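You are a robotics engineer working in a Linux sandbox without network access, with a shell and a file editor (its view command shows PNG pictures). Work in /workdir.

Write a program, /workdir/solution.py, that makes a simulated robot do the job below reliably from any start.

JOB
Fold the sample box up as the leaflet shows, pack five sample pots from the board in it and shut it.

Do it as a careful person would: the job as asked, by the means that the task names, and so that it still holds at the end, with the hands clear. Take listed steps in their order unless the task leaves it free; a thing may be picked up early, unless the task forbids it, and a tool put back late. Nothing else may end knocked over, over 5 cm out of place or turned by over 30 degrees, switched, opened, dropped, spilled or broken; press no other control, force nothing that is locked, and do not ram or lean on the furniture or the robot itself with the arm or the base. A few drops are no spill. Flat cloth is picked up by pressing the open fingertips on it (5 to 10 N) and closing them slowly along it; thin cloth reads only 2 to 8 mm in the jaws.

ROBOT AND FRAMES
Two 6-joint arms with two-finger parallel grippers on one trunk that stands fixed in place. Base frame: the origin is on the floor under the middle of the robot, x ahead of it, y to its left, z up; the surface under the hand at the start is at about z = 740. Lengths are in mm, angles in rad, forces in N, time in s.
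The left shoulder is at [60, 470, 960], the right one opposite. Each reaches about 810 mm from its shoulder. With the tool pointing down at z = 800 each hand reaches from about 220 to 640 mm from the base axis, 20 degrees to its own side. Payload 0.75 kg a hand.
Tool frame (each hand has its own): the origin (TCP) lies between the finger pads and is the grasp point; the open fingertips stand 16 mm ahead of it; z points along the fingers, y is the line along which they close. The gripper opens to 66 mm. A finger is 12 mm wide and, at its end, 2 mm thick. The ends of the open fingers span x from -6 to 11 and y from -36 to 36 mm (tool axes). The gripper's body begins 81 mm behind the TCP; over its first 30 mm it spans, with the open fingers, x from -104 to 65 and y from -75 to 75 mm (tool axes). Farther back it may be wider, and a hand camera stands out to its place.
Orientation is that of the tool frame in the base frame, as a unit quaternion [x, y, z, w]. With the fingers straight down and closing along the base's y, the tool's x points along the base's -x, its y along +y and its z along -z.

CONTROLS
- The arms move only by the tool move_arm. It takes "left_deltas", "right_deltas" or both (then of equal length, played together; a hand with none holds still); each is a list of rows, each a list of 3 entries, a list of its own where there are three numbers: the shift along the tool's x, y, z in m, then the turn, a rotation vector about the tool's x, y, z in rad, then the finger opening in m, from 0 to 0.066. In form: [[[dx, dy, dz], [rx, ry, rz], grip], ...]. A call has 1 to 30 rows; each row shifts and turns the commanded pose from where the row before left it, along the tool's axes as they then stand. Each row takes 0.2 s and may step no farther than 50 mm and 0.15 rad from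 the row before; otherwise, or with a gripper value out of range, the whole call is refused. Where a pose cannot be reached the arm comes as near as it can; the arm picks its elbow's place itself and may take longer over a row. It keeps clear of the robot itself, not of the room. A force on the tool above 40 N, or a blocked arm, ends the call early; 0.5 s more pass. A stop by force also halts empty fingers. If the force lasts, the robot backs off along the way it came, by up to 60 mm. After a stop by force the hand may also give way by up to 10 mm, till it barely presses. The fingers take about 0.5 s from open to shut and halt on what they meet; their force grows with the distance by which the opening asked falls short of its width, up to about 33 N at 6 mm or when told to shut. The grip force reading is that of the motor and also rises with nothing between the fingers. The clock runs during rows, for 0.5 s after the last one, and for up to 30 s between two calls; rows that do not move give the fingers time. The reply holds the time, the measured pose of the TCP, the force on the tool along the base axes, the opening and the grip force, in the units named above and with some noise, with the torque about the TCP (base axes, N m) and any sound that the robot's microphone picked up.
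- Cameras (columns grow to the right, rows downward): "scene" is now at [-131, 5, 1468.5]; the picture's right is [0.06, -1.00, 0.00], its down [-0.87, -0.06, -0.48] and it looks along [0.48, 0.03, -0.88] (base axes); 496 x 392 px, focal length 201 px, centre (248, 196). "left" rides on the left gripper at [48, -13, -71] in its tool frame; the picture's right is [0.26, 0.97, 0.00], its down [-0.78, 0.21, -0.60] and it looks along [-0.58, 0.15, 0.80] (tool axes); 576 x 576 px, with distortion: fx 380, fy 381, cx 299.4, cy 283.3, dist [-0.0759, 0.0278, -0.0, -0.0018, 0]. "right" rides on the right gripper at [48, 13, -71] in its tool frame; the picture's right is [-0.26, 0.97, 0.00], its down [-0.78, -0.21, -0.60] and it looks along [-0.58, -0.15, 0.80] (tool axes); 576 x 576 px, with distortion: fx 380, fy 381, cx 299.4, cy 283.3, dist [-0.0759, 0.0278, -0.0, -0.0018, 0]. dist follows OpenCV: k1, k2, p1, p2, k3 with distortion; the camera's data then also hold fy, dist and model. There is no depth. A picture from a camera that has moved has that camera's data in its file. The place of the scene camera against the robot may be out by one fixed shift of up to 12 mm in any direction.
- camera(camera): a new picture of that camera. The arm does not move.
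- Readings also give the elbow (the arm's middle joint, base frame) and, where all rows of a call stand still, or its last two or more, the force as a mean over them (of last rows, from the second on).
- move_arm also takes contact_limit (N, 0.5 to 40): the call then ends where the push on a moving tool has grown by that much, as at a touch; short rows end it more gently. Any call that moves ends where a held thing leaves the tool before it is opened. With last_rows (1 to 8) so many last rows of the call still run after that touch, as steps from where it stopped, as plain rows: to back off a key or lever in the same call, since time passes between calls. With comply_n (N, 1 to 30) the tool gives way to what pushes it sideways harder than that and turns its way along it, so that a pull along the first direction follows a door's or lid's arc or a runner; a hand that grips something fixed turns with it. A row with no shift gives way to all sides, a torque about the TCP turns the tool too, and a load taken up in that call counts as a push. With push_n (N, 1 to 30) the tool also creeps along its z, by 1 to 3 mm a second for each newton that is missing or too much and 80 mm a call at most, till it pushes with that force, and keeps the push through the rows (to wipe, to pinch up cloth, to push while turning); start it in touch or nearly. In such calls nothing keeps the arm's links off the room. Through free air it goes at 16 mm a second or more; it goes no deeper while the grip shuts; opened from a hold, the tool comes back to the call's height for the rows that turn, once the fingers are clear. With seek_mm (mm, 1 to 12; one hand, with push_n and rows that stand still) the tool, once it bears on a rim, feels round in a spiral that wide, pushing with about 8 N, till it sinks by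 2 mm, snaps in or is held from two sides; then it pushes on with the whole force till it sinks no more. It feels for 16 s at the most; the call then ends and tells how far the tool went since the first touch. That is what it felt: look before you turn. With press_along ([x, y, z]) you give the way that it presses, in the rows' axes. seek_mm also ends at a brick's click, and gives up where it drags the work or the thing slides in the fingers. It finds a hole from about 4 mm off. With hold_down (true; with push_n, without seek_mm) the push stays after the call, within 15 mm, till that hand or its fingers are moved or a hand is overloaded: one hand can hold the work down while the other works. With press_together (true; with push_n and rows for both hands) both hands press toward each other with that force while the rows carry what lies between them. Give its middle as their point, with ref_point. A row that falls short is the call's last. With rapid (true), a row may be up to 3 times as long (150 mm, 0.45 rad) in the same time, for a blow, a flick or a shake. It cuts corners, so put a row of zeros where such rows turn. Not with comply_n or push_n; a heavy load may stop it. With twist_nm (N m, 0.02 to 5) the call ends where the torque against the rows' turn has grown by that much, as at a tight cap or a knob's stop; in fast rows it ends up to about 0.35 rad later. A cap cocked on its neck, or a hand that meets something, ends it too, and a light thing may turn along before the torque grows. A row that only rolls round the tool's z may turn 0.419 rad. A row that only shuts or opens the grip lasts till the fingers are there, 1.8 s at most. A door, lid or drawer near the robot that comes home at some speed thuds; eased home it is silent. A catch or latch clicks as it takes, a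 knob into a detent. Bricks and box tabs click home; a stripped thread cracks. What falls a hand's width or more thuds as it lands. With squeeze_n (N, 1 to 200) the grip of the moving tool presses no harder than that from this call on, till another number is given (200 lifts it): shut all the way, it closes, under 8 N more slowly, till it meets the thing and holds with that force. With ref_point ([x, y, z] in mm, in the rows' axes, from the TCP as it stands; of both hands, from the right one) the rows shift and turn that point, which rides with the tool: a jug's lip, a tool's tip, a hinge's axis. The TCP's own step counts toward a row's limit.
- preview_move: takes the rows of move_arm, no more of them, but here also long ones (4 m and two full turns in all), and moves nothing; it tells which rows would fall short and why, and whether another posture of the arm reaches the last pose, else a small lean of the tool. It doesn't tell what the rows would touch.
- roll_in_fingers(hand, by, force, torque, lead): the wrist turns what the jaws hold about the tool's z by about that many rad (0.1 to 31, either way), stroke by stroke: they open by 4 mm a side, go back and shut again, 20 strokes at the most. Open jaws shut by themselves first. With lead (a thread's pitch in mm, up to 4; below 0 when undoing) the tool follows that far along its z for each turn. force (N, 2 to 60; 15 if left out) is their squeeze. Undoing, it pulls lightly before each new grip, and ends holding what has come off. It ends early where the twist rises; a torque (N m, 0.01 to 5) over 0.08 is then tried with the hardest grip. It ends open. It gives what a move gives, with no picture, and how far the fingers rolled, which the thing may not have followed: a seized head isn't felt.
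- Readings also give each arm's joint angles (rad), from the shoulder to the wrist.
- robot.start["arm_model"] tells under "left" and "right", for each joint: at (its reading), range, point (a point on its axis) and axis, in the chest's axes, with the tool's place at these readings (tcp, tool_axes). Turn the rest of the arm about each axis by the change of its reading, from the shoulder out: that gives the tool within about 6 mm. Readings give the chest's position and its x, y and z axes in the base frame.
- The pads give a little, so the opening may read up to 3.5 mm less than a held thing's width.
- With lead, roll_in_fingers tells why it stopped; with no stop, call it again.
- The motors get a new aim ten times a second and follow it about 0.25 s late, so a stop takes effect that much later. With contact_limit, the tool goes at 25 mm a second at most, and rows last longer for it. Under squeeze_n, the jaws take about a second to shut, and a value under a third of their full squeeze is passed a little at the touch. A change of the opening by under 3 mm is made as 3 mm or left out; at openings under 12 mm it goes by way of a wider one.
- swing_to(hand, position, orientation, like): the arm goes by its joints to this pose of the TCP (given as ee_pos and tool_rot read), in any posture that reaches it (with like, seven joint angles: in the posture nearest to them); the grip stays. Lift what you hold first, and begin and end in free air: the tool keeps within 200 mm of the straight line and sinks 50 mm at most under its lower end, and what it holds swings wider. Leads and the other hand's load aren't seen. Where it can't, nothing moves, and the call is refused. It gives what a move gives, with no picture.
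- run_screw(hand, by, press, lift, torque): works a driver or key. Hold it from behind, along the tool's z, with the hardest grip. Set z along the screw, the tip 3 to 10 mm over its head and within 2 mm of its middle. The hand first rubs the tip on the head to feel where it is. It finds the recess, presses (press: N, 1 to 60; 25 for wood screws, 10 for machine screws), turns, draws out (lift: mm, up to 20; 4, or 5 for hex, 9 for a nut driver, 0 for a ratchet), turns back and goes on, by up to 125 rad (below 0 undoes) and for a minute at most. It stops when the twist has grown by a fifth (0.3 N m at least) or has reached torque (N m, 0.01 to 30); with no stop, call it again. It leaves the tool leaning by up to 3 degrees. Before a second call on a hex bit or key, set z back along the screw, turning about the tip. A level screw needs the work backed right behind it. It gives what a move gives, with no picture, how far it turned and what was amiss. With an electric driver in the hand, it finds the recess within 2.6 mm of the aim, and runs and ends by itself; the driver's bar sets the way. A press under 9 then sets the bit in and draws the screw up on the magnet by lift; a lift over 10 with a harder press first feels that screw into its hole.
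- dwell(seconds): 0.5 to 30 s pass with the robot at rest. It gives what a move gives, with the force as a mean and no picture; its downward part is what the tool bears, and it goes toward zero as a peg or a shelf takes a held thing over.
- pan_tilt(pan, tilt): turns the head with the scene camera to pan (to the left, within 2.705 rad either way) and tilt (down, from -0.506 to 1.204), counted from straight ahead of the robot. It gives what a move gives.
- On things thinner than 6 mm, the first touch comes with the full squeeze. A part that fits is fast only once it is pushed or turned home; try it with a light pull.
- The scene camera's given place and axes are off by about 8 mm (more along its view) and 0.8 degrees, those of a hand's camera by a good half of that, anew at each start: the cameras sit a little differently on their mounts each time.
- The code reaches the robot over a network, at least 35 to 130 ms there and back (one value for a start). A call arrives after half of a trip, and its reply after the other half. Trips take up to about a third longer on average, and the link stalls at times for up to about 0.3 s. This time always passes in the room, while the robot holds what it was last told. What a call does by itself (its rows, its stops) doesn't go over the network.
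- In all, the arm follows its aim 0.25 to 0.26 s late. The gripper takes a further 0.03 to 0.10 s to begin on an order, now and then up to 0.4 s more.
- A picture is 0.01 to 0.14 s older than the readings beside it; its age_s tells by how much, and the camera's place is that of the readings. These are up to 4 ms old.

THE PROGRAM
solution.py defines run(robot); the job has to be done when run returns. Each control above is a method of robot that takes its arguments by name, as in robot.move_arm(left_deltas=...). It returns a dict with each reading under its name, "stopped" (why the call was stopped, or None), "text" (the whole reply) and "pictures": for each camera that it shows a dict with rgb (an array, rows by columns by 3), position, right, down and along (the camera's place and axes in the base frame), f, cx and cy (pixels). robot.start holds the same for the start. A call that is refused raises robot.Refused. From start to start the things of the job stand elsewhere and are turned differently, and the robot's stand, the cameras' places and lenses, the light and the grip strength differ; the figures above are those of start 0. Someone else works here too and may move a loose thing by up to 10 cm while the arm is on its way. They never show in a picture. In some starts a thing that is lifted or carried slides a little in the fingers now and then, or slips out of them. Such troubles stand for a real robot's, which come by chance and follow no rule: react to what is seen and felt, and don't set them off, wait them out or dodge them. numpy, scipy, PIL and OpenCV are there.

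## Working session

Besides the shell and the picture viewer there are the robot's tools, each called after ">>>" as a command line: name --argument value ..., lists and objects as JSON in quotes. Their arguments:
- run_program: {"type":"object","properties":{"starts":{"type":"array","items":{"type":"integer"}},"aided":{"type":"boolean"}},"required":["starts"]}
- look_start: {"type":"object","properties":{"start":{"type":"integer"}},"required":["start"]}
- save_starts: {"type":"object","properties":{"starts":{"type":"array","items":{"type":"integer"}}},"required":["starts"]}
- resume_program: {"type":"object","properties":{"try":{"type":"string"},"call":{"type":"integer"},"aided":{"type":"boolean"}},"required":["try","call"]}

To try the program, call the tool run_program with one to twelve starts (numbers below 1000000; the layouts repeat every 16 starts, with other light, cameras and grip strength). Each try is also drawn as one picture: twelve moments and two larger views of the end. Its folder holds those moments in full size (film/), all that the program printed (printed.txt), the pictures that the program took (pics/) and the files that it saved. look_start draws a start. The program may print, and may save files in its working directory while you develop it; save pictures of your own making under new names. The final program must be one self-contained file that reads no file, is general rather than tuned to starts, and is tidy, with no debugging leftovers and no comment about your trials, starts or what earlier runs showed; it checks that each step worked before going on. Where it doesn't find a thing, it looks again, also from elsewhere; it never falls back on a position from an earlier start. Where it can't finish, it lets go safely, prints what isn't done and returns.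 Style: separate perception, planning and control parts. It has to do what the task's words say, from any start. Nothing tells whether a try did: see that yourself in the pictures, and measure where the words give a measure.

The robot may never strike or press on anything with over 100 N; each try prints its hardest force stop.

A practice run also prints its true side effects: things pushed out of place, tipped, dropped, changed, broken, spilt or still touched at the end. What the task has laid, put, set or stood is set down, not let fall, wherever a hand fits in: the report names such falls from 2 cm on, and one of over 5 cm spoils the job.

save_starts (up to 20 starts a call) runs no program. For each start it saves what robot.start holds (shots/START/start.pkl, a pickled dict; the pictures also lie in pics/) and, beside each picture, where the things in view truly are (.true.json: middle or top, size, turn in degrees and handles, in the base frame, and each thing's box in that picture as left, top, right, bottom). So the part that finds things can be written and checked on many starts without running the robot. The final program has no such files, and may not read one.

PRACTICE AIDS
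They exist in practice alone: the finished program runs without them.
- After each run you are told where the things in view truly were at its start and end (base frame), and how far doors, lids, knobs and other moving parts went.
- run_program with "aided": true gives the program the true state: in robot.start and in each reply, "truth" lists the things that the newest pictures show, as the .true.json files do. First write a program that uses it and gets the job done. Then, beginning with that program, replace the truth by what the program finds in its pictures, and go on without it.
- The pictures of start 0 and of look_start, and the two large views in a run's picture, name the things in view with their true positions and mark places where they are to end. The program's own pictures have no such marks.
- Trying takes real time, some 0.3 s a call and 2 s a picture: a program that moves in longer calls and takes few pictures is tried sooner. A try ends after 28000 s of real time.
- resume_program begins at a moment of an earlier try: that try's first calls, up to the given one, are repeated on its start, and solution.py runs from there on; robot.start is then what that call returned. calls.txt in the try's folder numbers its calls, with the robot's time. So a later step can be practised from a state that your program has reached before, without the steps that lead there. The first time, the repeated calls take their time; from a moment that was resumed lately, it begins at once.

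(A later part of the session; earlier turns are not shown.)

```bash
cd /workdir; cat src/a_base.py
```

```text
"""Fold a roll-end sample box, pack five pots in it and shut it.

Parts: geometry, models (arms, hands, box), perception, planning, control, and the job itself.
Lengths are in mm. Joint angles are in rad, all other angles in degrees. The box frame has its origin on the table
under the middle of the base panel, Y toward the lid and X to the right as seen from the front wall.
"""
import contextlib
import functools
import itertools
import re
from dataclasses import dataclass, field, replace

import cv2
import numpy as np
from scipy.ndimage import map_coordinates
from scipy.sparse import coo_matrix
from scipy.sparse.csgraph import dijkstra
from scipy.spatial.distance import cdist
from scipy.spatial.transform import Rotation, Slerp


class Trouble(Exception):
    """A step cannot go on as it was planned."""


# ======================================================================================================================
# Geometry
# ======================================================================================================================

X, Y, Z = np.eye(3)


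def sind(angle):
    return np.sin(np.radians(angle))


def cosd(angle):
    return np.cos(np.radians(angle))


def unit(v):
    v = np.asarray(v, float)
    return v / np.maximum(np.linalg.norm(v, axis=-1, keepdims=True), 1e-12)


def spin(axis, angle):
    """Rotation matrices about coordinate axis 0, 1 or 2 for any array of angles in rad."""
    angle = np.asarray(angle, float)
    i, j = (axis + 1) % 3, (axis + 2) % 3
    rot = np.zeros(angle.shape + (3, 3))
    rot[..., axis, axis] = 1
    rot[..., i, i] = rot[..., j, j] = np.cos(angle)
    rot[..., j, i] = np.sin(angle)
    rot[..., i, j] = -rot[..., j, i]
    return rot


def turn(axis, degrees):
    return spin(axis, np.radians(degrees))


def from_rotvec(v):
    return cv2.Rodrigues(np.asarray(v, float))[0]


def to_rotvec(rot):
    return Rotation.from_matrix(rot).as_rotvec()


def rotate(rot, v):
    return (rot @ np.asarray(v, float)[..., None])[..., 0]


def wrap(degrees):
    return (degrees + 180.0) % 360.0 - 180.0


def vectors(x, y, z):
    return np.stack(np.broadcast_arrays(x, y, z), axis=-1).astype(float)


def ramp(start, end, step):
    """Even values after start, up to and with end, at most step apart."""
    start, end = np.asarray(start, float), np.asarray(end, float)
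    count = max(1, int(np.ceil(np.linalg.norm(end - start) / step)))
    return np.linspace(start, end, count + 1)[1:]


def polyline(points, step):
    points = np.asarray(points, float)
    return np.concatenate([points[:1]] + [ramp(a, b, step) for a, b in zip(points, points[1:])])


@dataclass
class Frame:
    origin: np.ndarray
    rot: np.ndarray

    @staticmethod
    def flat(x, y, yaw, z=0.0):
        return Frame(np.array([x, y, z], float), turn(2, yaw))

    @staticmethod
    def of_step(step):
        """The frame that is shifted by the first three numbers and turned by the last three."""
        return Frame(np.array(step[:3], float), from_rotvec(np.radians(step[3:])))

    def __matmul__(self, inner):
        return Frame(self.out(inner.origin), self.rot @ inner.rot)

    def inverse(self):
        return Frame(self.into(np.zeros(3)), self.rot.T)

    def out(self, points):
        return np.asarray(points, float) @ self.rot.T + self.origin

    def into(self, points):
        return (np.asarray(points, float) - self.origin) @ self.rot


@dataclass
class Solid:
    """A block whose upright edges may be rounded off, up to a cylinder."""
    frame: Frame
    half: tuple
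    rounding: float = 0.0

    def distance(self, points):
        beyond = np.abs(self.frame.into(points)) - self.half
        flat = beyond[..., :2] + self.rounding
        side = np.hypot(*np.moveaxis(np.maximum(flat, 0), -1, 0)) + np.minimum(flat.max(-1), 0) - self.rounding
        top = beyond[..., 2]
        return np.hypot(np.maximum(side, 0), np.maximum(top, 0)) + np.minimum(np.maximum(side, top), 0)

    def hides(self, eye, points, margin=0.0):
        start = self.frame.into(eye)
        ray = self.frame.into(points) - start + 1e-9
        half = np.add(self.half, margin)
        one, other = (-half - start) / ray, (half - start) / ray
        return np.maximum(np.minimum(one, other).max(-1), 0) < np.minimum(np.maximum(one, other).min(-1), 1)


# ======================================================================================================================
# Models: arms and hands
# ======================================================================================================================

HANDS = ('left', 'right')
OTHER = {'left': 'right', 'right': 'left'}
TABLE_Z = 740.0
SHOULDER = {'left': np.array([60.0, 470.0, 960.0]), 'right': np.array([60.0, -470.0, 960.0])}
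UPPER_ARM, FOREARM, WRIST_TO_TCP = np.array([59.5, 0.0, 300.0]), 300.0, 199.8
JOINT_RANGE = np.array([[-3.054, 3.054], [-1.815, 1.2217], [0.3, 3.107], [-3.054, 3.054], [0.25, 2.199], [-3.054, 3.054]])
JOINT_STIFFNESS = np.array([75.0, 262.0, 330.0, 70.0, 145.0, 18.0])
FULL_GAP, TIP_AHEAD, PADS = 66.0, 16.0, np.array([4.0, 0.0, 8.0])
TABLE = Solid(Frame.flat(510, 200, 0, TABLE_Z), (290, 500, 100))
PLINTH = Solid(Frame.flat(-67, 0, 0, 805), (250, 700, 33))


class Arm:
    """Where the links of one arm are, for an array of joint angles."""

    def __init__(self, hand, q):
        q = np.asarray(q, float)
        waist = spin(2, q[..., 0])
        upper = waist @ spin(1, q[..., 1])
        fore = upper @ spin(1, q[..., 2])
        rolled = fore @ spin(2, q[..., 3])
        self.rot = rolled @ spin(1, q[..., 4]) @ spin(2, q[..., 5])
        self.shoulder = np.broadcast_to(SHOULDER[hand], q.shape[:-1] + (3,))
        self.elbow = self.shoulder + upper @ UPPER_ARM
        self.wrist = self.elbow + fore[..., 2] * FOREARM
        self.tcp = self.wrist + self.rot[..., 2] * WRIST_TO_TCP
        self.axes = np.stack([waist[..., 2], waist[..., 1], waist[..., 1], fore[..., 2], rolled[..., 1],
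                              self.rot[..., 2]], axis=-2)
        self.pivots = np.stack([self.shoulder] * 2 + [self.elbow] + [self.wrist] * 3, axis=-2)

    def torques(self, point, force):
        """Joint torques in N m that go with a force at a point of the hand."""
        levers = np.cross(self.axes, point[..., None, :] - self.pivots)
        return (levers * np.asarray(force, float)[..., None, :]).sum(-1) / 1000

    def weight_torques(self):
        fore = self.wrist - self.elbow
        masses = [(0.8, self.shoulder + 0.75 * (self.elbow - self.shoulder), 1), (0.35, self.elbow + 0.35 * fore, 2),
                  (0.42, self.elbow + 0.83 * fore, 3), (0.12, self.wrist + 46 * self.rot[..., 2], 4),
                  (0.75, self.wrist + self.rot @ np.array([-10.0, 0.0, 110.0]), 5)]
        return sum(self.torques(place, -9.81 * mass * Z) * (np.arange(6) <= last) for mass, place, last in masses)

    def balls(self, gap):
        """Centres of the balls that cover fingers, hand and forearm, in the order of BALL_RADII."""
        hand = hand_balls(gap) @ np.swapaxes(self.rot, -1, -2) + self.tcp[..., None, :]
        fore = self.wrist[..., None, :] + FOREARM_BALLS[:, None] * (self.elbow - self.wrist)[..., None, :]
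        return np.concatenate([hand, fore], axis=-2)


def solve_arm(hand, tcp, rot):
    """Joint angles for tool poses, elbow up and wrist bent down. Beyond its length the arm is stretched out."""
    x, y, z = np.moveaxis(tcp - rot[..., 2] * WRIST_TO_TCP - SHOULDER[hand], -1, 0)
    upper, offset = np.linalg.norm(UPPER_ARM), np.arctan2(UPPER_ARM[0], UPPER_ARM[2])
    cosine = np.clip((x * x + y * y + z * z - upper ** 2 - FOREARM ** 2) / (2 * upper * FOREARM), -1, 1)
    bend = np.arccos(cosine)
    waist = np.arctan2(y, x)
    shoulder = np.arctan2(np.hypot(x, y), z) - np.arctan2(FOREARM * np.sin(bend), upper + FOREARM * cosine) - offset
    wrist = np.swapaxes(spin(2, waist) @ spin(1, shoulder + bend + offset), -1, -2) @ rot
    return np.stack([waist, shoulder, bend + offset, np.arctan2(wrist[..., 1, 2], wrist[..., 0, 2]),
                     np.arccos(np.clip(wrist[..., 2, 2], -1, 1)), np.arctan2(wrist[..., 2, 1], -wrist[..., 2, 0])], -1)


def cover_hand():
    """Balls (x, y, z, radius) in the tool frame, for shut fingers, and the finger that each one rides on."""
    finger = [(x, y, z, r) for xs, y, z, r in [((1, 7), 1.7, 13, 2.6), ((-1, 9), 4, 4, 4), ((-3, 10), 6, -6, 6),
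                                               ((-5, 12), 9, -18, 8), ((-10, 3, 16), 13, -33, 10),
                                               ((-16, 2, 19), 16, -48, 12), ((-10, 10), 17, -64, 12)] for x in xs]
    body = [(x, y, -85, 13) for x in (-9, 9) for y in (-64, -43, -21, 0, 21, 43, 64)]
    body += [(x, y, z, 20) for x in (-19, -2) for y in (-13, 13) for z in (-110, -135)]
    body += [(x, y, z, 17) for x, z in ((-97, -113), (-76, -121), (-50, -118)) for y in (-9, 9)]
    body += [(x, y, -84, 14) for x in (32, 52) for y in (-13, 13)]
    body += [(-3, 0, z, 40) for z in (-165, -195)]
    balls = [(x, side * y, z, r) for side in (-1, 1) for x, y, z, r in finger] + body
    return np.array(balls, float), np.repeat([-1.0, 1.0, 0.0], [len(finger), len(finger), len(body)])


HAND_BALLS, BALL_SIDES = cover_hand()
FOREARM_BALLS = np.linspace(0.15, 0.9, 6)
BALL_RADII = np.r_[HAND_BALLS[:, 3], np.full(len(FOREARM_BALLS), 36.0)]
ON_FINGER = np.r_[BALL_SIDES != 0, np.zeros(len(FOREARM_BALLS), bool)]


def hand_balls(gap):
    return HAND_BALLS[:, :3] + np.multiply.outer(np.asarray(gap, float) / 2, BALL_SIDES)[..., None] * Y


def hand_rot(heading=0.0, tilt=0.0, lean=0.0, flip=1):
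    """Fingers down, closing along the heading; the wrist tilts toward the heading and leans to the left of it.

    The finger at flip * y of the tool is the one that lies ahead."""
    upright = np.array([[0.0, flip, 0.0], [flip, 0.0, 0.0], [0.0, 0.0, -1.0]])
    return turn(2, heading) @ turn(1, tilt) @ turn(0, -np.asarray(lean, float)) @ upright


def fingertip(rot, side=0, gap=0.0):
    """In the tool frame, the lowest point of one finger's end (side +-1) or the point between the two (side 0)."""
    return vectors(4 - 5 * np.clip(10 * rot[..., 2, 0], -1, 1), np.multiply(side, gap) / 2, TIP_AHEAD)


@dataclass
class Stroke:
    """Poses of a hand in a row, with the finger gap, the opening to ask for, and the force to exert at the tip."""
    tcp: np.ndarray
    rot: np.ndarray
    tip: np.ndarray
    gap: np.ndarray
    grip: np.ndarray
    force: np.ndarray

    @staticmethod
    def of_tip(points, rot, gap=0.0, side=0, grip=None, force=(0, 0, 0)):
        points, rot = np.atleast_2d(np.asarray(points, float)), np.asarray(rot, float).reshape(-1, 3, 3)
        count = max(len(points), len(rot), np.size(gap), np.size(grip), len(np.atleast_2d(force)))
        rot, gap = np.broadcast_to(rot, (count, 3, 3)), np.broadcast_to(np.asarray(gap, float), count)
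        points = np.broadcast_to(points, (count, 3))
        grip = np.clip(np.broadcast_to(gap if grip is None else grip, count), 0, FULL_GAP)
        return Stroke(points - rotate(rot, fingertip(rot, side, gap)), rot, points, gap, grip,
                      np.broadcast_to(np.asarray(force, float), (count, 3)))

    @staticmethod
    def of_pads(points, rot, gap=0.0):
        """Poses with the middle of the finger pads at these points."""
        return Stroke.of_tip(points + rotate(rot, fingertip(rot) - PADS), rot, gap)

    def __len__(self):
        return len(self.tcp)

    def __add__(self, other):
        return Stroke(*(np.concatenate(pair) for pair in zip(vars(self).values(), vars(other).values())))

    def __getitem__(self, rows):
        rows = [rows] if np.isscalar(rows) else rows
        return Stroke(*(part[rows] for part in vars(self).values()))

    def placed(self, frame):
        return Stroke(frame.out(self.tcp), frame.rot @ self.rot, frame.out(self.tip), self.gap, self.grip,
                      self.force @ frame.rot.T)

    def shifted(self, by):
        return replace(self, tcp=self.tcp + by, tip=self.tip + by)

    def turned(self, rot):
        """The same way of the tip, with the hand turned about it."""
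        return replace(self, tcp=self.tip + (self.tcp - self.tip) @ rot.T, rot=rot @ self.rot)

    def onward(self, by, step):
        """A straight move on from the last pose."""
        shifts = ramp(np.zeros(3), by, step)
        return self[[-1] * len(shifts)].shifted(shifts)

    def pushing(self, force):
        return replace(self, force=np.broadcast_to(np.asarray(force, float), self.force.shape))

    def opened(self, gap):
        return replace(self, gap=np.full(len(self), float(gap)), grip=np.full(len(self), float(gap)))


# ======================================================================================================================
# Models: the box and the things around it
# ======================================================================================================================

CARD = 3.0
POT_RADIUS, POT_HEIGHT, POT_LID, POT_COUNT = 21.0, 25.0, 9.0, 5
BOARD_HALF = (80.0, 120.0, 4.5)
LEAFLET_SHEET = np.array([(-210, -96.5, 0), (210, -96.5, 0), (210, 40, 265), (-210, 40, 265)])
TAB_SPAN, TAB_LENGTH, SLOT_SPAN, SLOT_ROW = (39, 72), 2.8, (38, 74), (-69.5, -65.5)


@dataclass
class Panel:
    """A panel of the flat blank: its outline, the middle of its crease, and the heading from it to its parent."""
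    parent: str
    crease: tuple
    heading: float
    outline: list

    def __post_init__(self):
        self.outline = np.array(self.outline, float)
        self.frame = Frame.flat(*self.crease, self.heading)
        self.length = -self.frame.into(vectors(*self.outline.T, 0))[:, 0].min()

    def mirrored(self):
        return Panel(self.parent.replace('right', 'left'), (-self.crease[0], self.crease[1]), 180 - self.heading,
                     self.outline[::-1] * (-1, 1))

    def folded(self, angle):
        """The move that takes the flat panel to this angle against its parent."""
        hinge = self.frame.origin + Z * CARD / 2
        rot = self.frame.rot @ turn(1, angle) @ self.frame.rot.T
        return Frame(hinge - rot @ hinge, rot)


def cut_blank():
    def both(half):
        return half + [(-x, y) for x, y in half[::-1]]

    panels = {
        'base': Panel('', (0, 0), 0, both([(101.5, -74), (101.5, 74)])),
        'right side': Panel('base', (101.5, 0), 180, [(101.5, -70.7), (150.8, -70.7), (150.8, 70.8), (101.5, 70.8)]),
        'right front ear': Panel('right side', (126, -70.7), 90,
                                 [(104.2, -70.7), (104.2, -129.8), (139, -129.8), (148.7, -110), (148.7, -70.7)]),
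        'right back ear': Panel('right side', (126, 70.8), -90,
                                [(103.5, 70.8), (148.5, 70.8), (148.5, 108.5), (138.5, 128.6), (103.5, 128.6)]),
        'front wall': Panel('base', (0, -74), 90, both([(102.4, -123.4), (102.4, -74)])),
        'wall top': Panel('front wall', (0, -123.4), 90, both([(98.3, -130.1), (98.5, -123.4)])),
        'inner wall': Panel('wall top', (0, -130.1), 90, both([(96.7, -175.6), (98.3, -130.1)])),
        'back wall': Panel('base', (0, 74), -90, both([(101.3, 74), (101.3, 123.2)])),
        'lid': Panel('back wall', (0, 123.2), -90, both([(96.8, 123.2), (96.8, 261.2)])),
        'right lid wing': Panel('lid', (96.8, 207), 180, [(96.8, 129), (106.5, 133), (115.8, 140.7), (125.7, 153.5),
                                                          (136.4, 174.6), (136.4, 239), (96.8, 253.8)]),
        'lid flap': Panel('lid', (0, 261.5), -90, both([(90.8, 261.5), (79.3, 300)])),
    }
    panels.update({name.replace('right', 'left'): p.mirrored() for name, p in panels.items() if 'right' in name})
    return panels


PANELS = cut_blank()


def lineage(name):
    """A panel and those that it hangs on."""
    return [name] + lineage(PANELS[name].parent) if name else []


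@dataclass
class Box:
    x: float
    y: float
    yaw: float
    angles: dict = field(default_factory=lambda: dict.fromkeys(list(PANELS)[1:], 0.0))

    @property
    def frame(self):
        return on_table(self.place)

    @property
    def place(self):
        return np.array([self.x, self.y, self.yaw])

    def at(self, place):
        return Box(*map(float, place), dict(self.angles))

    def bent(self, angles):
        return Box(self.x, self.y, self.yaw, {**self.angles, **angles})

    def panel_frames(self):
        """For each panel, the frame that takes its points in the flat blank to where they now are."""
        frames = {'base': self.frame}
        for name, angle in self.angles.items():
            frames[name] = frames[PANELS[name].parent] @ PANELS[name].folded(angle)
        return frames

    def solids(self):
        result = {}
        for name, frame in self.panel_frames().items():
            low, high = PANELS[name].outline.min(0), PANELS[name].outline.max(0)
            result[name] = Solid(frame @ Frame.flat(*(low + high) / 2, 0, CARD / 2), (*(high - low) / 2, CARD / 2))
        return result

    def raised_solids(self):
        return {name: solid for name, solid in self.solids().items() if solid.frame.origin[2] > TABLE_Z + 1.5 * CARD}

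    def rim(self, step):
        """Points along the outlines of all panels."""
        return np.concatenate([frame.out(polyline(vectors(*np.r_[PANELS[name].outline, PANELS[name].outline[:1]].T,
                                                          CARD / 2), step)[1:])
                               for name, frame in self.panel_frames().items()])


def apart(box, other):
    """How far the corners of two bases lie from each other, at the most."""
    corners = vectors(*PANELS['base'].outline.T, 0)
    return np.linalg.norm(box.frame.out(corners) - other.frame.out(corners), axis=1).max()


def on_table(place):
    return Frame.flat(*place, TABLE_Z)


def board_solid(place):
    return Solid(on_table(place) @ Frame.flat(0, 0, 0, BOARD_HALF[2]), BOARD_HALF)


def leaflet_solids(place):
    """The leaning sheet and the plate that it stands on."""
    if place is None:
        return []
    (half, foot, _), (_, top, height) = LEAFLET_SHEET[1:3]
    sheet = Frame(np.array([0, (foot + top) / 2, height / 2]), turn(0, np.degrees(np.arctan2(height, top - foot))))
    return [Solid(on_table(place) @ sheet, (half, np.hypot(height, top - foot) / 2, 2)),
            Solid(on_table(place) @ Frame.flat(0, 0, 0, 10), (half, -foot, 10))]


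def pot_solid(foot):
    return Solid(Frame.flat(foot[0], foot[1], 0, foot[2] + POT_HEIGHT / 2), (POT_RADIUS, POT_RADIUS, POT_HEIGHT / 2),
                 POT_RADIUS)


@dataclass
class World:
    """All that is known of the table: places of box, board and leaflet, feet of loose pots, spots of packed ones."""
    box: Box
    board: np.ndarray
    leaflet: np.ndarray
    pots: list
    packed: list = field(default_factory=list)

    def fixtures(self):
        return [PLINTH, board_solid(self.board), *leaflet_solids(self.leaflet), *map(pot_solid, self.pots)]

    def screens(self):
        """The things that may hide a part of the box."""
        return self.fixtures()[1:] + self.contents()

    def contents(self):
        return [pot_solid(self.box.frame.out([x, y, CARD])) for x, y in self.packed]

    def foot(self, x, y):
        """The point on which a pot would stand here: in the box, on the board or on the table."""
        point = np.array([x, y, TABLE_Z])
        return point + Z * (CARD if self.in_box(point) else 2 * BOARD_HALF[2] * (board_solid(self.board).distance(point + Z) < 0))

    def in_box(self, point):
        return bool((np.abs(self.box.frame.into(point)[:2]) < PANELS['base'].outline.max(0)).all())

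    def may_stand(self, x, y):
        """Whether a pot outside the box can be here."""
        point = self.foot(x, y) + POT_HEIGHT * Z
        return not self.in_box(point) and all(solid.distance(point) > 0 for solid in [PLINTH, *leaflet_solids(self.leaflet)])

    def without(self, pot):
        return replace(self, pots=[other for other in self.pots if np.linalg.norm(other - pot) > POT_RADIUS])

    def bent(self, angles):
        return replace(self, box=self.box.bent(angles))

    def at(self, place):
        return replace(self, box=self.box.at(place))
```

```bash
cd /workdir; cat src/b_vision.py
```

```text
# ======================================================================================================================
# Perception: models of the things are laid over the pictures and moved until their edges match
# ======================================================================================================================

# How the logarithms of red, green and blue rise from the surroundings into a thing; UNKNOWN takes any change.
CARD_TONE, BOARD_TONE, WHITE_TONE, UNKNOWN = np.array([[-1.2, 3.4, -1.2], [-3, 6.3, -3], [0, 0, 0.8], [0, 0, 0]])
ANY_TONES = np.array([[0, 1, 0], [-1, 2, -1], [1.5, 0, -1.5]], np.float32)
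CLEAR_EDGE = 0.2
JOINT_DOUBT = np.radians([0.5, 1.2, 1.5, 2.0, 3.0, 2.0])
MOUNT_DOUBT = {'scene': (8, 8, 8, 0.8, 0.8, 0.8), 'left': (4, 4, 4, 0.3, 0.3, 0.3), 'right': (4, 4, 4, 0.3, 0.3, 0.3)}
POSE_DOUBT = (0.8, 0.8, 0.8, 0.2, 0.2, 0.2)
SEARCHED = (440, 0), (250, 560)


@dataclass
class Calibration:
    """Where a camera is said to sit on its hand, and how the arm and the camera differ from what is said."""
    seat: Frame = None
    joints: np.ndarray = field(default_factory=lambda: np.zeros(6))
    shift: np.ndarray = field(default_factory=lambda: np.zeros(3))
    mount: np.ndarray = field(default_factory=lambda: np.zeros(6))


def read_pose(reading, hand):
    return np.array(reading[hand + '_ee_pos'], float), Rotation.from_quat(reading[hand + '_tool_rot']).as_matrix()


def read_joints(reading, hand):
    return solve_arm(hand, *read_pose(reading, hand))


def read_gap(reading, hand):
    return float(np.clip(reading[hand + '_finger_gap'], 0, FULL_GAP))


def read_camera(picture):
    axes = Rotation.from_matrix(np.column_stack([picture['right'], picture['down'], picture['along']]))
    return Frame(np.array(picture['position'], float), axes.as_matrix())


def first_calibrations(start):
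    seats = {hand: Frame(*read_pose(start, hand)).inverse() @ read_camera(start['pictures'][hand]) for hand in HANDS}
    return {camera: Calibration(seats.get(camera)) for camera in ('scene',) + HANDS}


class View:
    """One picture and the place of the camera that took it."""

    def __init__(self, camera, picture, reading, calibrations):
        self.camera, self.calibrations = camera, calibrations
        self.tones = np.log(cv2.GaussianBlur(picture['rgb'].astype(np.float32), (0, 0), 0.8) + 10)
        self.focal = np.array([picture['f'], picture.get('fy', picture['f'])])
        self.centre = np.array([picture['cx'], picture['cy']])
        self.distortion = np.array(picture.get('dist', np.zeros(5)), float)
        self.joints = {hand: read_joints(reading, hand) for hand in HANDS}
        self.gaps = {hand: read_gap(reading, hand) for hand in HANDS}
        self.mounted = calibrations[camera].seat or read_camera(picture)
        if camera in HANDS:
            tool = read_camera(picture) @ self.mounted.inverse()
            self.joints[camera] = solve_arm(camera, tool.origin, tool.rot)
        self.nudge = np.zeros(6)
        self.blind = self.find_blind()

    def carrier(self):
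        """The true frame of the hand that carries the camera."""
        if self.camera not in HANDS:
            return Frame.flat(0, 0, 0)
        calibration = self.calibrations[self.camera]
        arm = Arm(self.camera, self.joints[self.camera] + calibration.joints)
        return Frame(arm.tcp + calibration.shift, arm.rot) @ Frame.of_step(self.nudge)

    def frame(self):
        return self.carrier() @ self.mounted @ Frame.of_step(self.calibrations[self.camera].mount)

    def project(self, points):
        """Pixels of points given in the camera's frame."""
        flat = points[..., :2] / np.maximum(points[..., 2:], 1)
        x, y = flat[..., 0], flat[..., 1]
        k1, k2, p1, p2, _ = self.distortion
        r2 = np.minimum(x * x + y * y, 2.5)
        skew = np.stack([2 * p1 * x * y + p2 * (r2 + 2 * x * x), p1 * (r2 + 2 * y * y) + 2 * p2 * x * y], -1)
        return (flat * (1 + k1 * r2 + k2 * r2 * r2)[..., None] + skew) * self.focal + self.centre

    def rays(self, pixels):
        matrix = np.array([[self.focal[0], 0, self.centre[0]], [0, self.focal[1], self.centre[1]], Z])
        flat = cv2.undistortPoints(np.asarray(pixels, float).reshape(-1, 1, 2), matrix, self.distortion)[:, 0]
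        return unit(vectors(*flat.T, 1)) @ self.frame().rot.T

    def find_blind(self, cell=4):
        """The pixels in which the robot itself, or the rim of the picture, is in the way."""
        rows, columns = self.tones.shape[:2]
        grid = np.stack(np.meshgrid(np.arange(cell / 2, columns, cell), np.arange(cell / 2, rows, cell)), -1)
        eye, rays = self.frame().origin, self.rays(grid)
        blind = PLINTH.hides(eye, eye + 1500 * rays, 6)
        for hand in HANDS:
            if hand == self.camera:
                centres, radii = self.carrier().out(hand_balls(self.gaps[hand])) - eye, HAND_BALLS[:, 3] + 3
                centres, radii = centres[BALL_SIDES != 0], radii[BALL_SIDES != 0]
            else:
                arm = Arm(hand, self.joints[hand] + self.calibrations[hand].joints)
                centres, radii = arm.balls(self.gaps[hand]) - eye, BALL_RADII + 8
            ahead = np.maximum(rays @ centres.T, 0)
            blind |= ((centres ** 2).sum(-1) - ahead ** 2 < radii ** 2).any(-1)
        blind = cv2.resize(blind.reshape(grid.shape[:2]).astype(np.uint8), (columns, rows), interpolation=0)
        return np.pad(blind[3:-3, 3:-3], 3, constant_values=1) > 0

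    def index(self, pixels):
        rows, columns = self.blind.shape
        return (np.clip(pixels[..., 1] + 0.5, 0, rows - 1).astype(int),
                np.clip(pixels[..., 0] + 0.5, 0, columns - 1).astype(int))

    def match(self, inner, outer, tone):
        """For each row of pairs of points in the camera's frame, how well the pairs lie across edges."""
        inner, outer = self.index(self.project(inner)), self.index(self.project(outer))
        strength = edge_strength(self.tones[inner] - self.tones[outer], tone) / CLEAR_EDGE
        return (np.clip(strength - 0.4, -0.4, 1) * ~(self.blind[inner] | self.blind[outer])).mean(-1)


def edge_strength(change, tone):
    strength = (change * tone).sum(-1)
    return strength if tone.any(-1).all() else np.where(tone.any(-1), strength, np.linalg.norm(change @ ANY_TONES.T, axis=-1))


@dataclass
class Edges:
    """Points on the edges of a thing, each with the way along and out of the edge, its tone and the part it is on."""
    points: np.ndarray
    along: np.ndarray
    outward: np.ndarray
    tone: np.ndarray
    part: np.ndarray

    @staticmethod
    def of_outline(corners, step, tone, part=0, closed=True):
        """For corners that run counterclockwise round a flat face."""
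        corners = np.asarray(corners, float)
        ends = np.roll(corners, -1, axis=0)
        normal = unit(np.cross(corners - corners[0], ends - corners[0]).sum(0))
        points, along = [], []
        for a, b in zip(corners, ends if closed else ends[:-1]):
            count = int(np.linalg.norm(b - a) / step + 0.3)
            points += [a + (b - a) * (i + 0.5) / count for i in range(count)]
            along += [unit(b - a)] * count
        return Edges(np.array(points), np.array(along), np.cross(along, normal), np.tile(tone, (len(points), 1)),
                     np.full(len(points), part))

    def __len__(self):
        return len(self.points)

    def __add__(self, other):
        return Edges(*(np.concatenate(pair) for pair in zip(vars(self).values(), vars(other).values())))

    def __getitem__(self, chosen):
        return Edges(*(part[chosen] for part in vars(self).values()))

    def placed(self, frames):
        origins, rots = np.array([f.origin for f in frames])[self.part], np.array([f.rot for f in frames])[self.part]
        return Edges(rotate(rots, self.points) + origins, rotate(rots, self.along), rotate(rots, self.outward),
                     self.tone, np.zeros_like(self.part))


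class Shape:
    """A rigid thing on the table, with the numbers that place it: x, y and yaw."""

    def __init__(self, values, outline=None):
        self.values, self.outline = np.array(values, float), outline

    def frames(self, view):
        return [on_table(self.values[:3])]

    def edges(self, view):
        return self.outline


def trace_blank():
    """The edges of all panels, and for each point on a crease the number of the panel that turns about it."""
    def rectangle(xs, ys):
        return vectors(np.take(sorted(xs), (0, 1, 1, 0)), np.take(sorted(ys), (0, 0, 1, 1)), CARD)

    names, traced, creases = list(PANELS), [], []
    for number, (name, panel) in enumerate(PANELS.items()):
        corners = vectors(*panel.outline.T, CARD)
        if cv2.contourArea(panel.outline.astype(np.float32), oriented=True) < 0:
            corners = corners[::-1]
        edges = Edges.of_outline(corners, 5, CARD_TONE, number)
        crease = np.zeros(len(edges), int)
        for other, neighbour in enumerate(PANELS.values()):
            beyond = (edges.points + 1.2 * edges.outward)[:, :2]
            meets = [cv2.pointPolygonTest(neighbour.outline.astype(np.float32), tuple(p), False) > 0 for p in beyond]
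            if other != number:
                crease[meets] = max(number, other)
        if name == 'inner wall':
            on_tab = (np.abs(np.abs(edges.points[:, 0]) - np.mean(TAB_SPAN)) < np.ptp(TAB_SPAN) / 2)
            edges.points[on_tab & (edges.outward[:, 1] < -0.9), 1] -= TAB_LENGTH
        traced.append(edges)
        creases.append(crease)
    for side in (-1, 1):
        slot = Edges.of_outline(rectangle(np.multiply(side, SLOT_SPAN), SLOT_ROW), 4, -CARD_TONE, names.index('base'))
        traced.append(slot)
        creases.append(np.zeros(len(slot), int))
    return sum(traced[1:], traced[0]), np.concatenate(creases)


BLANK_EDGES, BLANK_CREASES = trace_blank()


class BoxShape(Shape):
    """The box, with the angle of every panel after its place. Panels in doubt, and what hangs on them, are left out."""

    def __init__(self, box, in_doubt=()):
        super().__init__(np.r_[box.place, list(box.angles.values())])
        self.shown = np.array([not set(lineage(name)) & set(in_doubt) for name in PANELS])

    @property
    def box(self):
        return Box(*self.values[:3], dict(zip(list(PANELS)[1:], self.values[3:])))

    def frames(self, view):
        return list(self.box.panel_frames().values())

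    def edges(self, view):
        frames, eye = self.frames(view), view.frame().origin
        angles = np.r_[90.0, self.values[3:]]
        marked = (np.abs(angles[BLANK_CREASES]) > 30) & self.shown[BLANK_CREASES] & self.shown[BLANK_EDGES.part]
        edges, creased = BLANK_EDGES[marked], BLANK_CREASES[marked] > 0
        raised = np.array([frame.rot[2, 2] < 0.97 or frame.out(PANELS[name].frame.origin)[2] > TABLE_Z + 8
                           for name, frame in zip(PANELS, frames)])[edges.part]
        edges.tone[raised | creased] = UNKNOWN
        edges.points[raised, 2] = CARD / 2
        placed = edges.placed(frames)
        near = placed.points + 5 * unit(eye - placed.points)
        hidden = [solid.hides(eye, near) & (edges.part != part)
                  for part, solid in enumerate(self.box.solids().values()) if self.shown[part]]
        return edges[~np.any(hidden, axis=0)]


class PotShape(Shape):
    """A pot, placed by x, y, an idle yaw and the height of its foot over the table."""

    def frames(self, view):
        return [Frame.flat(*self.values[:2], 0, TABLE_Z + self.values[3])]

    def edges(self, view):
        circle = np.linspace(0, 360, 36, endpoint=False)
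        outward = vectors(cosd(circle), sind(circle), 0)
        rim = Edges(POT_RADIUS * outward + POT_HEIGHT * Z, np.cross(Z, outward), outward,
                    np.tile(WHITE_TONE, (len(circle), 1)), np.zeros(len(circle), int))
        rim.points[outward @ self.frames(view)[0].into(view.frame().origin) > POT_RADIUS, 2] -= POT_LID
        return rim


class Fingers(Shape):
    """The two open fingers of the hand that carries the camera."""

    def frames(self, view):
        return [view.carrier()]

    def edges(self, view):
        lines = []
        for side in (-1, 1):
            inner, outer = vectors([-1.14, 9.12], side * (view.gaps[view.camera] / 2 - 0.18), TIP_AHEAD)
            corners = [inner + vectors(-10.2, 2.4 * side, -30), inner, outer, outer + vectors(5, 10.7 * side, -25)]
            lines.append(Edges.of_outline(corners, 1.6, UNKNOWN, closed=False))
        return lines[0] + lines[1]


class Sighting:
    """One thing in one view: where its edges should show, and where edges do show nearby."""

    def __init__(self, view, shape, screens=()):
        self.view, self.shape, self.screens = view, shape, screens

    def visible(self):
        edges = self.shape.edges(self.view)
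        points, frame = edges.placed(self.shape.frames(self.view)).points, self.view.frame()
        local = frame.into(points)
        seen = local[:, 2] > 20
        if not isinstance(self.shape, Fingers):
            seen &= ~self.view.blind[self.view.index(self.view.project(local))]
        for solid in self.screens:
            seen &= ~solid.hides(frame.origin, points)
        return edges[seen]

    def pixels(self, offset=0.0):
        points = self.edges.placed(self.shape.frames(self.view)).points
        return self.view.project(self.view.frame().into(points + offset))

    def measure(self, reach):
        self.edges = self.visible()
        placed, pixels = self.edges.placed(self.shape.frames(self.view)), self.pixels()
        self.normals = unit(self.pixels(placed.along) - pixels)[:, ::-1] * (1, -1)
        self.normals *= np.sign(((self.pixels(placed.outward) - pixels) * self.normals).sum(-1) + 1e-9)[:, None]
        self.found, self.weights = pixels, np.zeros(len(pixels))
        if not len(pixels):
            return
        steps = np.arange(-reach - 1.5, reach + 1.6, 0.5)
        line = (pixels[:, None] + steps[:, None] * self.normals[:, None]).astype(np.float32)
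        tones = cv2.remap(self.view.tones, line, None, cv2.INTER_LINEAR, borderMode=cv2.BORDER_REPLICATE)
        strength, steps = edge_strength(tones[:, :-4] - tones[:, 4:], self.edges.tone[:, None]), steps[2:-2]
        best = np.argmax((strength * np.exp(-0.5 * (steps / reach) ** 2))[:, 1:-1], axis=1) + 1
        before, peak, after = (strength[np.arange(len(best)), best + k] for k in (-1, 0, 1))
        between = np.clip((before - after) / np.minimum(before + after - 2 * peak, -1e-6) / 2, -1, 1)
        self.found = pixels + (steps[best] + between / 2)[:, None] * self.normals
        self.weights = np.clip(2 * peak / CLEAR_EDGE - 0.3, 0, 1)

    def misses(self):
        return ((self.found - self.pixels()) * self.normals).sum(-1)

    def agreement(self):
        """For each visible point of an edge, how far the picture bears it out."""
        self.measure(4)
        return self.weights * (np.abs(self.misses()) < 2.2)


def adjust(sightings, unknowns, reaches):
    """Changes the unknowns, given as (values, expected values, doubts), until the models' edges lie on the pictures'."""
    free = [(values, i, mean, doubt) for values, means, doubts in unknowns
            for i, (mean, doubt) in enumerate(zip(np.broadcast_to(means, len(values)).tolist(), doubts)) if doubt > 0]
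    for reach in reaches:
        for sighting in sightings:
            sighting.measure(reach)
        misses, weights = np.concatenate([s.misses() for s in sightings]), np.concatenate([s.weights for s in sightings])
        slopes = np.zeros((len(misses), len(free)))
        for column, (values, i, _, doubt) in enumerate(free):
            values[i] += doubt / 100
            slopes[:, column] = 100 * (misses - np.concatenate([s.misses() for s in sightings]))
            values[i] -= doubt / 100
        astray, step = np.array([(mean - values[i]) / doubt for values, i, mean, doubt in free]), np.zeros(len(free))
        for _ in range(8):
            trust = slopes.T * weights / (1 + ((misses - slopes @ step) / (reach / 4)) ** 2) / 4
            step = np.linalg.solve(trust @ slopes + np.eye(len(free)), trust @ misses + astray)
        for (values, i, _, doubt), change in zip(free, step):
            values[i] += change * doubt


def grid(*axes):
    return np.stack(np.meshgrid(*axes, indexing='ij'), -1).reshape(-1, len(axes))


def around(middle, reach, step):
    return middle + step * np.arange(-round(reach / step), round(reach / step) + 1)


def rate_places(view, shape, places, slack, count=110):
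    """How well the picture shows the thing at each of many places (x, y, yaw), give or take the slack."""
    edges = shape.edges(view).placed(shape.frames(view))
    edges = edges[np.unique(np.linspace(0, len(edges) - 1, count).astype(int))]
    home, camera = on_table(shape.values[:3]), view.frame()
    pairs = [home.into(edges.points + way * slack * edges.outward) for way in (-1, 1)]
    ratings = []
    for some in np.array_split(places, len(places) // 2000 + 1):
        rots, origins = np.swapaxes(turn(2, some[:, 2]), 1, 2), vectors(some[:, :1], some[:, 1:2], TABLE_Z)
        ratings.append(view.match(*(camera.into(points @ rots + origins) for points in pairs), edges.tone))
    return np.concatenate(ratings)


def search(view, shape, places, step, yaw_step):
    """Puts the thing at the best of these places, which lie a step apart; tells how well it shows there."""
    ratings = rate_places(view, shape, places, step)
    best = places[np.argsort(ratings)[-40:]]
    finer = (best[:, None] + grid(*[around(0, s / 2, s / 4) for s in (step, step, yaw_step)])).reshape(-1, 3)
    ratings = rate_places(view, shape, finer, max(step / 2, 3.0), 300)
    shape.values[:3] = finer[np.argmax(ratings)]
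    return ratings.max()


def align(view, shape, reach):
    """Turns a hand's view by up to so many degrees, till the thing shows where it is held to be."""
    edges = Sighting(view, shape).visible().placed(shape.frames(view))
    camera, hand = view.frame(), view.carrier()
    turns = grid(around(0, reach, 0.8), around(0, reach, 0.8), around(0, reach, 2.0))
    rots = Rotation.from_rotvec(turns, degrees=True).as_matrix()
    slack = 0.014 * np.linalg.norm(edges.points - camera.origin, axis=1, keepdims=True)
    ratings = view.match(*(camera.into(edges.points + way * slack * edges.outward) @ rots for way in (-1, 1)), edges.tone)
    rot = view.mounted.rot @ rots[np.argmax(ratings)] @ view.mounted.rot.T
    pivot = hand.into(camera.origin)
    view.nudge[:] = np.r_[pivot - rot @ pivot, np.degrees(to_rotvec(rot))]
    view.blind = view.find_blind()


def match_view(view, shape, screens):
    """Finds how far a hand is from where it reads, from a thing of known place; tells how well the thing then shows."""
    align(view, shape, 7)
    sighting = Sighting(view, shape, screens)
    adjust([sighting], [(view.nudge, 0, (25, 25, 25, 4, 4, 4))], (12, 8, 5, 3))
    return sighting.agreement().mean()


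def find_mount(view):
    """From the sight of its own fingers, finds where a hand's camera sits."""
    fingers, mount = Fingers([]), view.calibrations[view.camera].mount
    sighting = Sighting(view, fingers)
    mount[:] = 0
    sighting.measure(1)
    shifts = grid(around(0, 13, 1), around(0, 12, 1), around(0, 14, 2))
    pixels = view.project(view.mounted.into(sighting.edges.points) - shifts[:, None])
    tones = cv2.GaussianBlur(view.tones, (0, 0), 1.5)
    change = tones[view.index(pixels - 3 * sighting.normals)] - tones[view.index(pixels + 3 * sighting.normals)]
    mount[:3] = shifts[np.argmax(np.minimum(edge_strength(change, UNKNOWN), 0.4).mean(-1))]
    adjust([sighting], [(mount, 0, MOUNT_DOUBT[view.camera])], (8, 5, 3))
    return sighting.agreement().mean()


def calibrate(views, shape):
    """Finds the errors of the arms and cameras, together with the place of the box, from several views of it."""
    calibrations, sightings = views[0].calibrations, [Sighting(view, shape) for view in views]
    unknowns = [(shape.values, shape.values, (30, 30, 10))]
    for camera in sorted({view.camera for view in views}):
        unknowns.append((calibrations[camera].mount, 0, MOUNT_DOUBT[camera]))
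        if camera in HANDS:
            unknowns += [(calibrations[camera].joints, 0, JOINT_DOUBT), (calibrations[camera].shift, 0, (1.5, 1.5, 1.5))]
    for view in views:
        if view.camera in HANDS:
            sightings.append(Sighting(view, Fingers([])))
            unknowns.append((view.nudge, 0, POSE_DOUBT))
    adjust(sightings, unknowns, (5, 4, 3))
    return [s.agreement().mean() for s in sightings]


def find_blank(view):
    shape = BoxShape(Box(400, 0, 0))
    search(view, shape, grid(np.arange(190, 680, 14.0), np.arange(-480, 560, 14.0), np.arange(-180, 180, 6.0)), 14, 6)
    sighting = Sighting(view, shape)
    adjust([sighting], [(shape.values, shape.values, (30, 30, 10))], (3, 2))
    return shape if sighting.agreement().sum() > 130 else None


def find_pots(view, middle, reach, foot, least=0.45):
    """The pots that stand at this height near a place, the clearest first."""
    eye = view.frame().origin
    step = max(2.0, np.linalg.norm(eye - vectors(*middle, TABLE_Z)) / 250)
    places = grid(around(middle[0], reach[0], step), around(middle[1], reach[1], step), [0.0])
    ratings = rate_places(view, PotShape([*middle, 0, foot]), places, 2 + step / 2)
    pots = []
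    while ratings.max() > least and len(pots) < 2 * POT_COUNT:
        pot = PotShape([*places[np.argmax(ratings)], foot])
        adjust([Sighting(view, pot)], [(pot.values, pot.values, (5, 5))], (4, 3))
        ratings[np.linalg.norm(places[:, :2] - pot.values[:2], axis=1) < 1.7 * POT_RADIUS] = -1
        pots.append(vectors(*pot.values[:2], TABLE_Z + foot))
    return pots


def board_shape(place):
    corners = vectors(*(np.array([(-1, -1), (1, -1), (1, 1), (-1, 1)]) * BOARD_HALF[:2]).T, 2 * BOARD_HALF[2])
    return Shape(place, Edges.of_outline(corners, 5, BOARD_TONE))


def find_board(view, pots):
    middle = np.median(pots, axis=0)
    shape = board_shape([*middle[:2], 0])
    places = grid(around(middle[0], 60, 6), around(middle[1], 60, 6), np.arange(0, 180, 3.0))
    inside = np.abs(rotate(turn(2, -places[:, 2:]), np.array(pots) - vectors(places[:, :1], places[:, 1:2], 0)))
    carried = (inside[..., :2] < np.array(BOARD_HALF[:2]) - POT_RADIUS / 2).all(-1).sum(-1)
    search(view, shape, places[carried == carried.max()], 6, 3)
    adjust([Sighting(view, shape, map(pot_solid, pots))], [(shape.values, shape.values, (4, 4, 2))], (2,))
    return shape.values


def refind_board(view, place):
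    """The board stays where it was unless it shows clearly better somewhere near."""
    shape = board_shape(place)
    before = search(view, shape, np.array([place]), 6, 3)
    after = search(view, shape, grid(around(place[0], 114, 6), around(place[1], 114, 6), around(place[2], 30, 3)), 6, 3)
    return shape.values if after > before + 0.1 else place


def find_leaflet(view):
    """The place of the leaflet, which faces the robot, or None."""
    shape = Shape([600, 400, -90], Edges.of_outline(LEAFLET_SHEET, 8, WHITE_TONE))
    places = grid(np.arange(300, 950, 16.0), np.arange(-800, 800, 16.0), np.arange(-150, -29, 5.0))
    if search(view, shape, places, 16, 5) < 0.4:
        return None
    adjust([Sighting(view, shape)], [(shape.values, shape.values, (10, 10, 4))], (3, 2))
    return shape.values


def find_world(view, box):
    """The things around the blank, or None if the pots on their board do not show."""
    pots = find_pots(view, *SEARCHED, 2 * BOARD_HALF[2], 0.5)[:POT_COUNT]
    return World(box, find_board(view, pots), find_leaflet(view), pots) if len(pots) > 2 else None


def fit_box(view, box, screens, reaches=(12, 8, 5, 3), in_doubt=()):
    """Fits a box that is nearly right to a view, and tells how well the view bears it out, from 0 to 1."""
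    shape = BoxShape(box, in_doubt)
    sighting = Sighting(view, shape, screens)
    doubts = [6, 6, 2] + [4 * (angle > 10) for angle in box.angles.values()]
    adjust([sighting], [(shape.values, shape.values.copy(), doubts), (view.nudge, 0, POSE_DOUBT)], reaches)
    agreement = sighting.agreement()
    weights = 1 + sighting.edges.tone.any(-1)
    return shape.box, (weights * agreement).sum() / (weights.sum() + 20)


def find_box(view, box, screens, reach, sweep, in_doubt=()):
    """Looks for the box, in the shape that it is held to have, within so many mm and degrees of its last place."""
    shape = BoxShape(box, in_doubt)
    step = np.linalg.norm(view.frame().origin - box.frame.origin) / 60
    yaw_step = step / 2.5
    search(view, shape, grid(around(box.x, reach, step), around(box.y, reach, step), around(box.yaw, sweep, yaw_step)), step, yaw_step)
    return fit_box(view, shape.box, screens, (6, 4, 3), in_doubt)


def find_angles(sights, screens, in_doubt):
    """The angles of the panels in doubt, from views that are each given with the box as it was found in them."""
    def support(name, angle, rest):
        total = 0.0
        for view, box in sights:
            sighting = Sighting(view, BoxShape(box.bent({**angles, name: angle}), rest), screens)
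            agreement = sighting.agreement()
            total += (agreement[np.array([name in lineage(other) for other in PANELS])[sighting.edges.part]] - 0.6).sum()
        return total

    angles = {}
    for number, name in enumerate(in_doubt, 1):
        tried = np.arange(0, 115, min(3.0, 300 / PANELS[name].length))
        angles[name] = max(tried, key=lambda angle: support(name, angle, in_doubt[number:]))
    return angles
```

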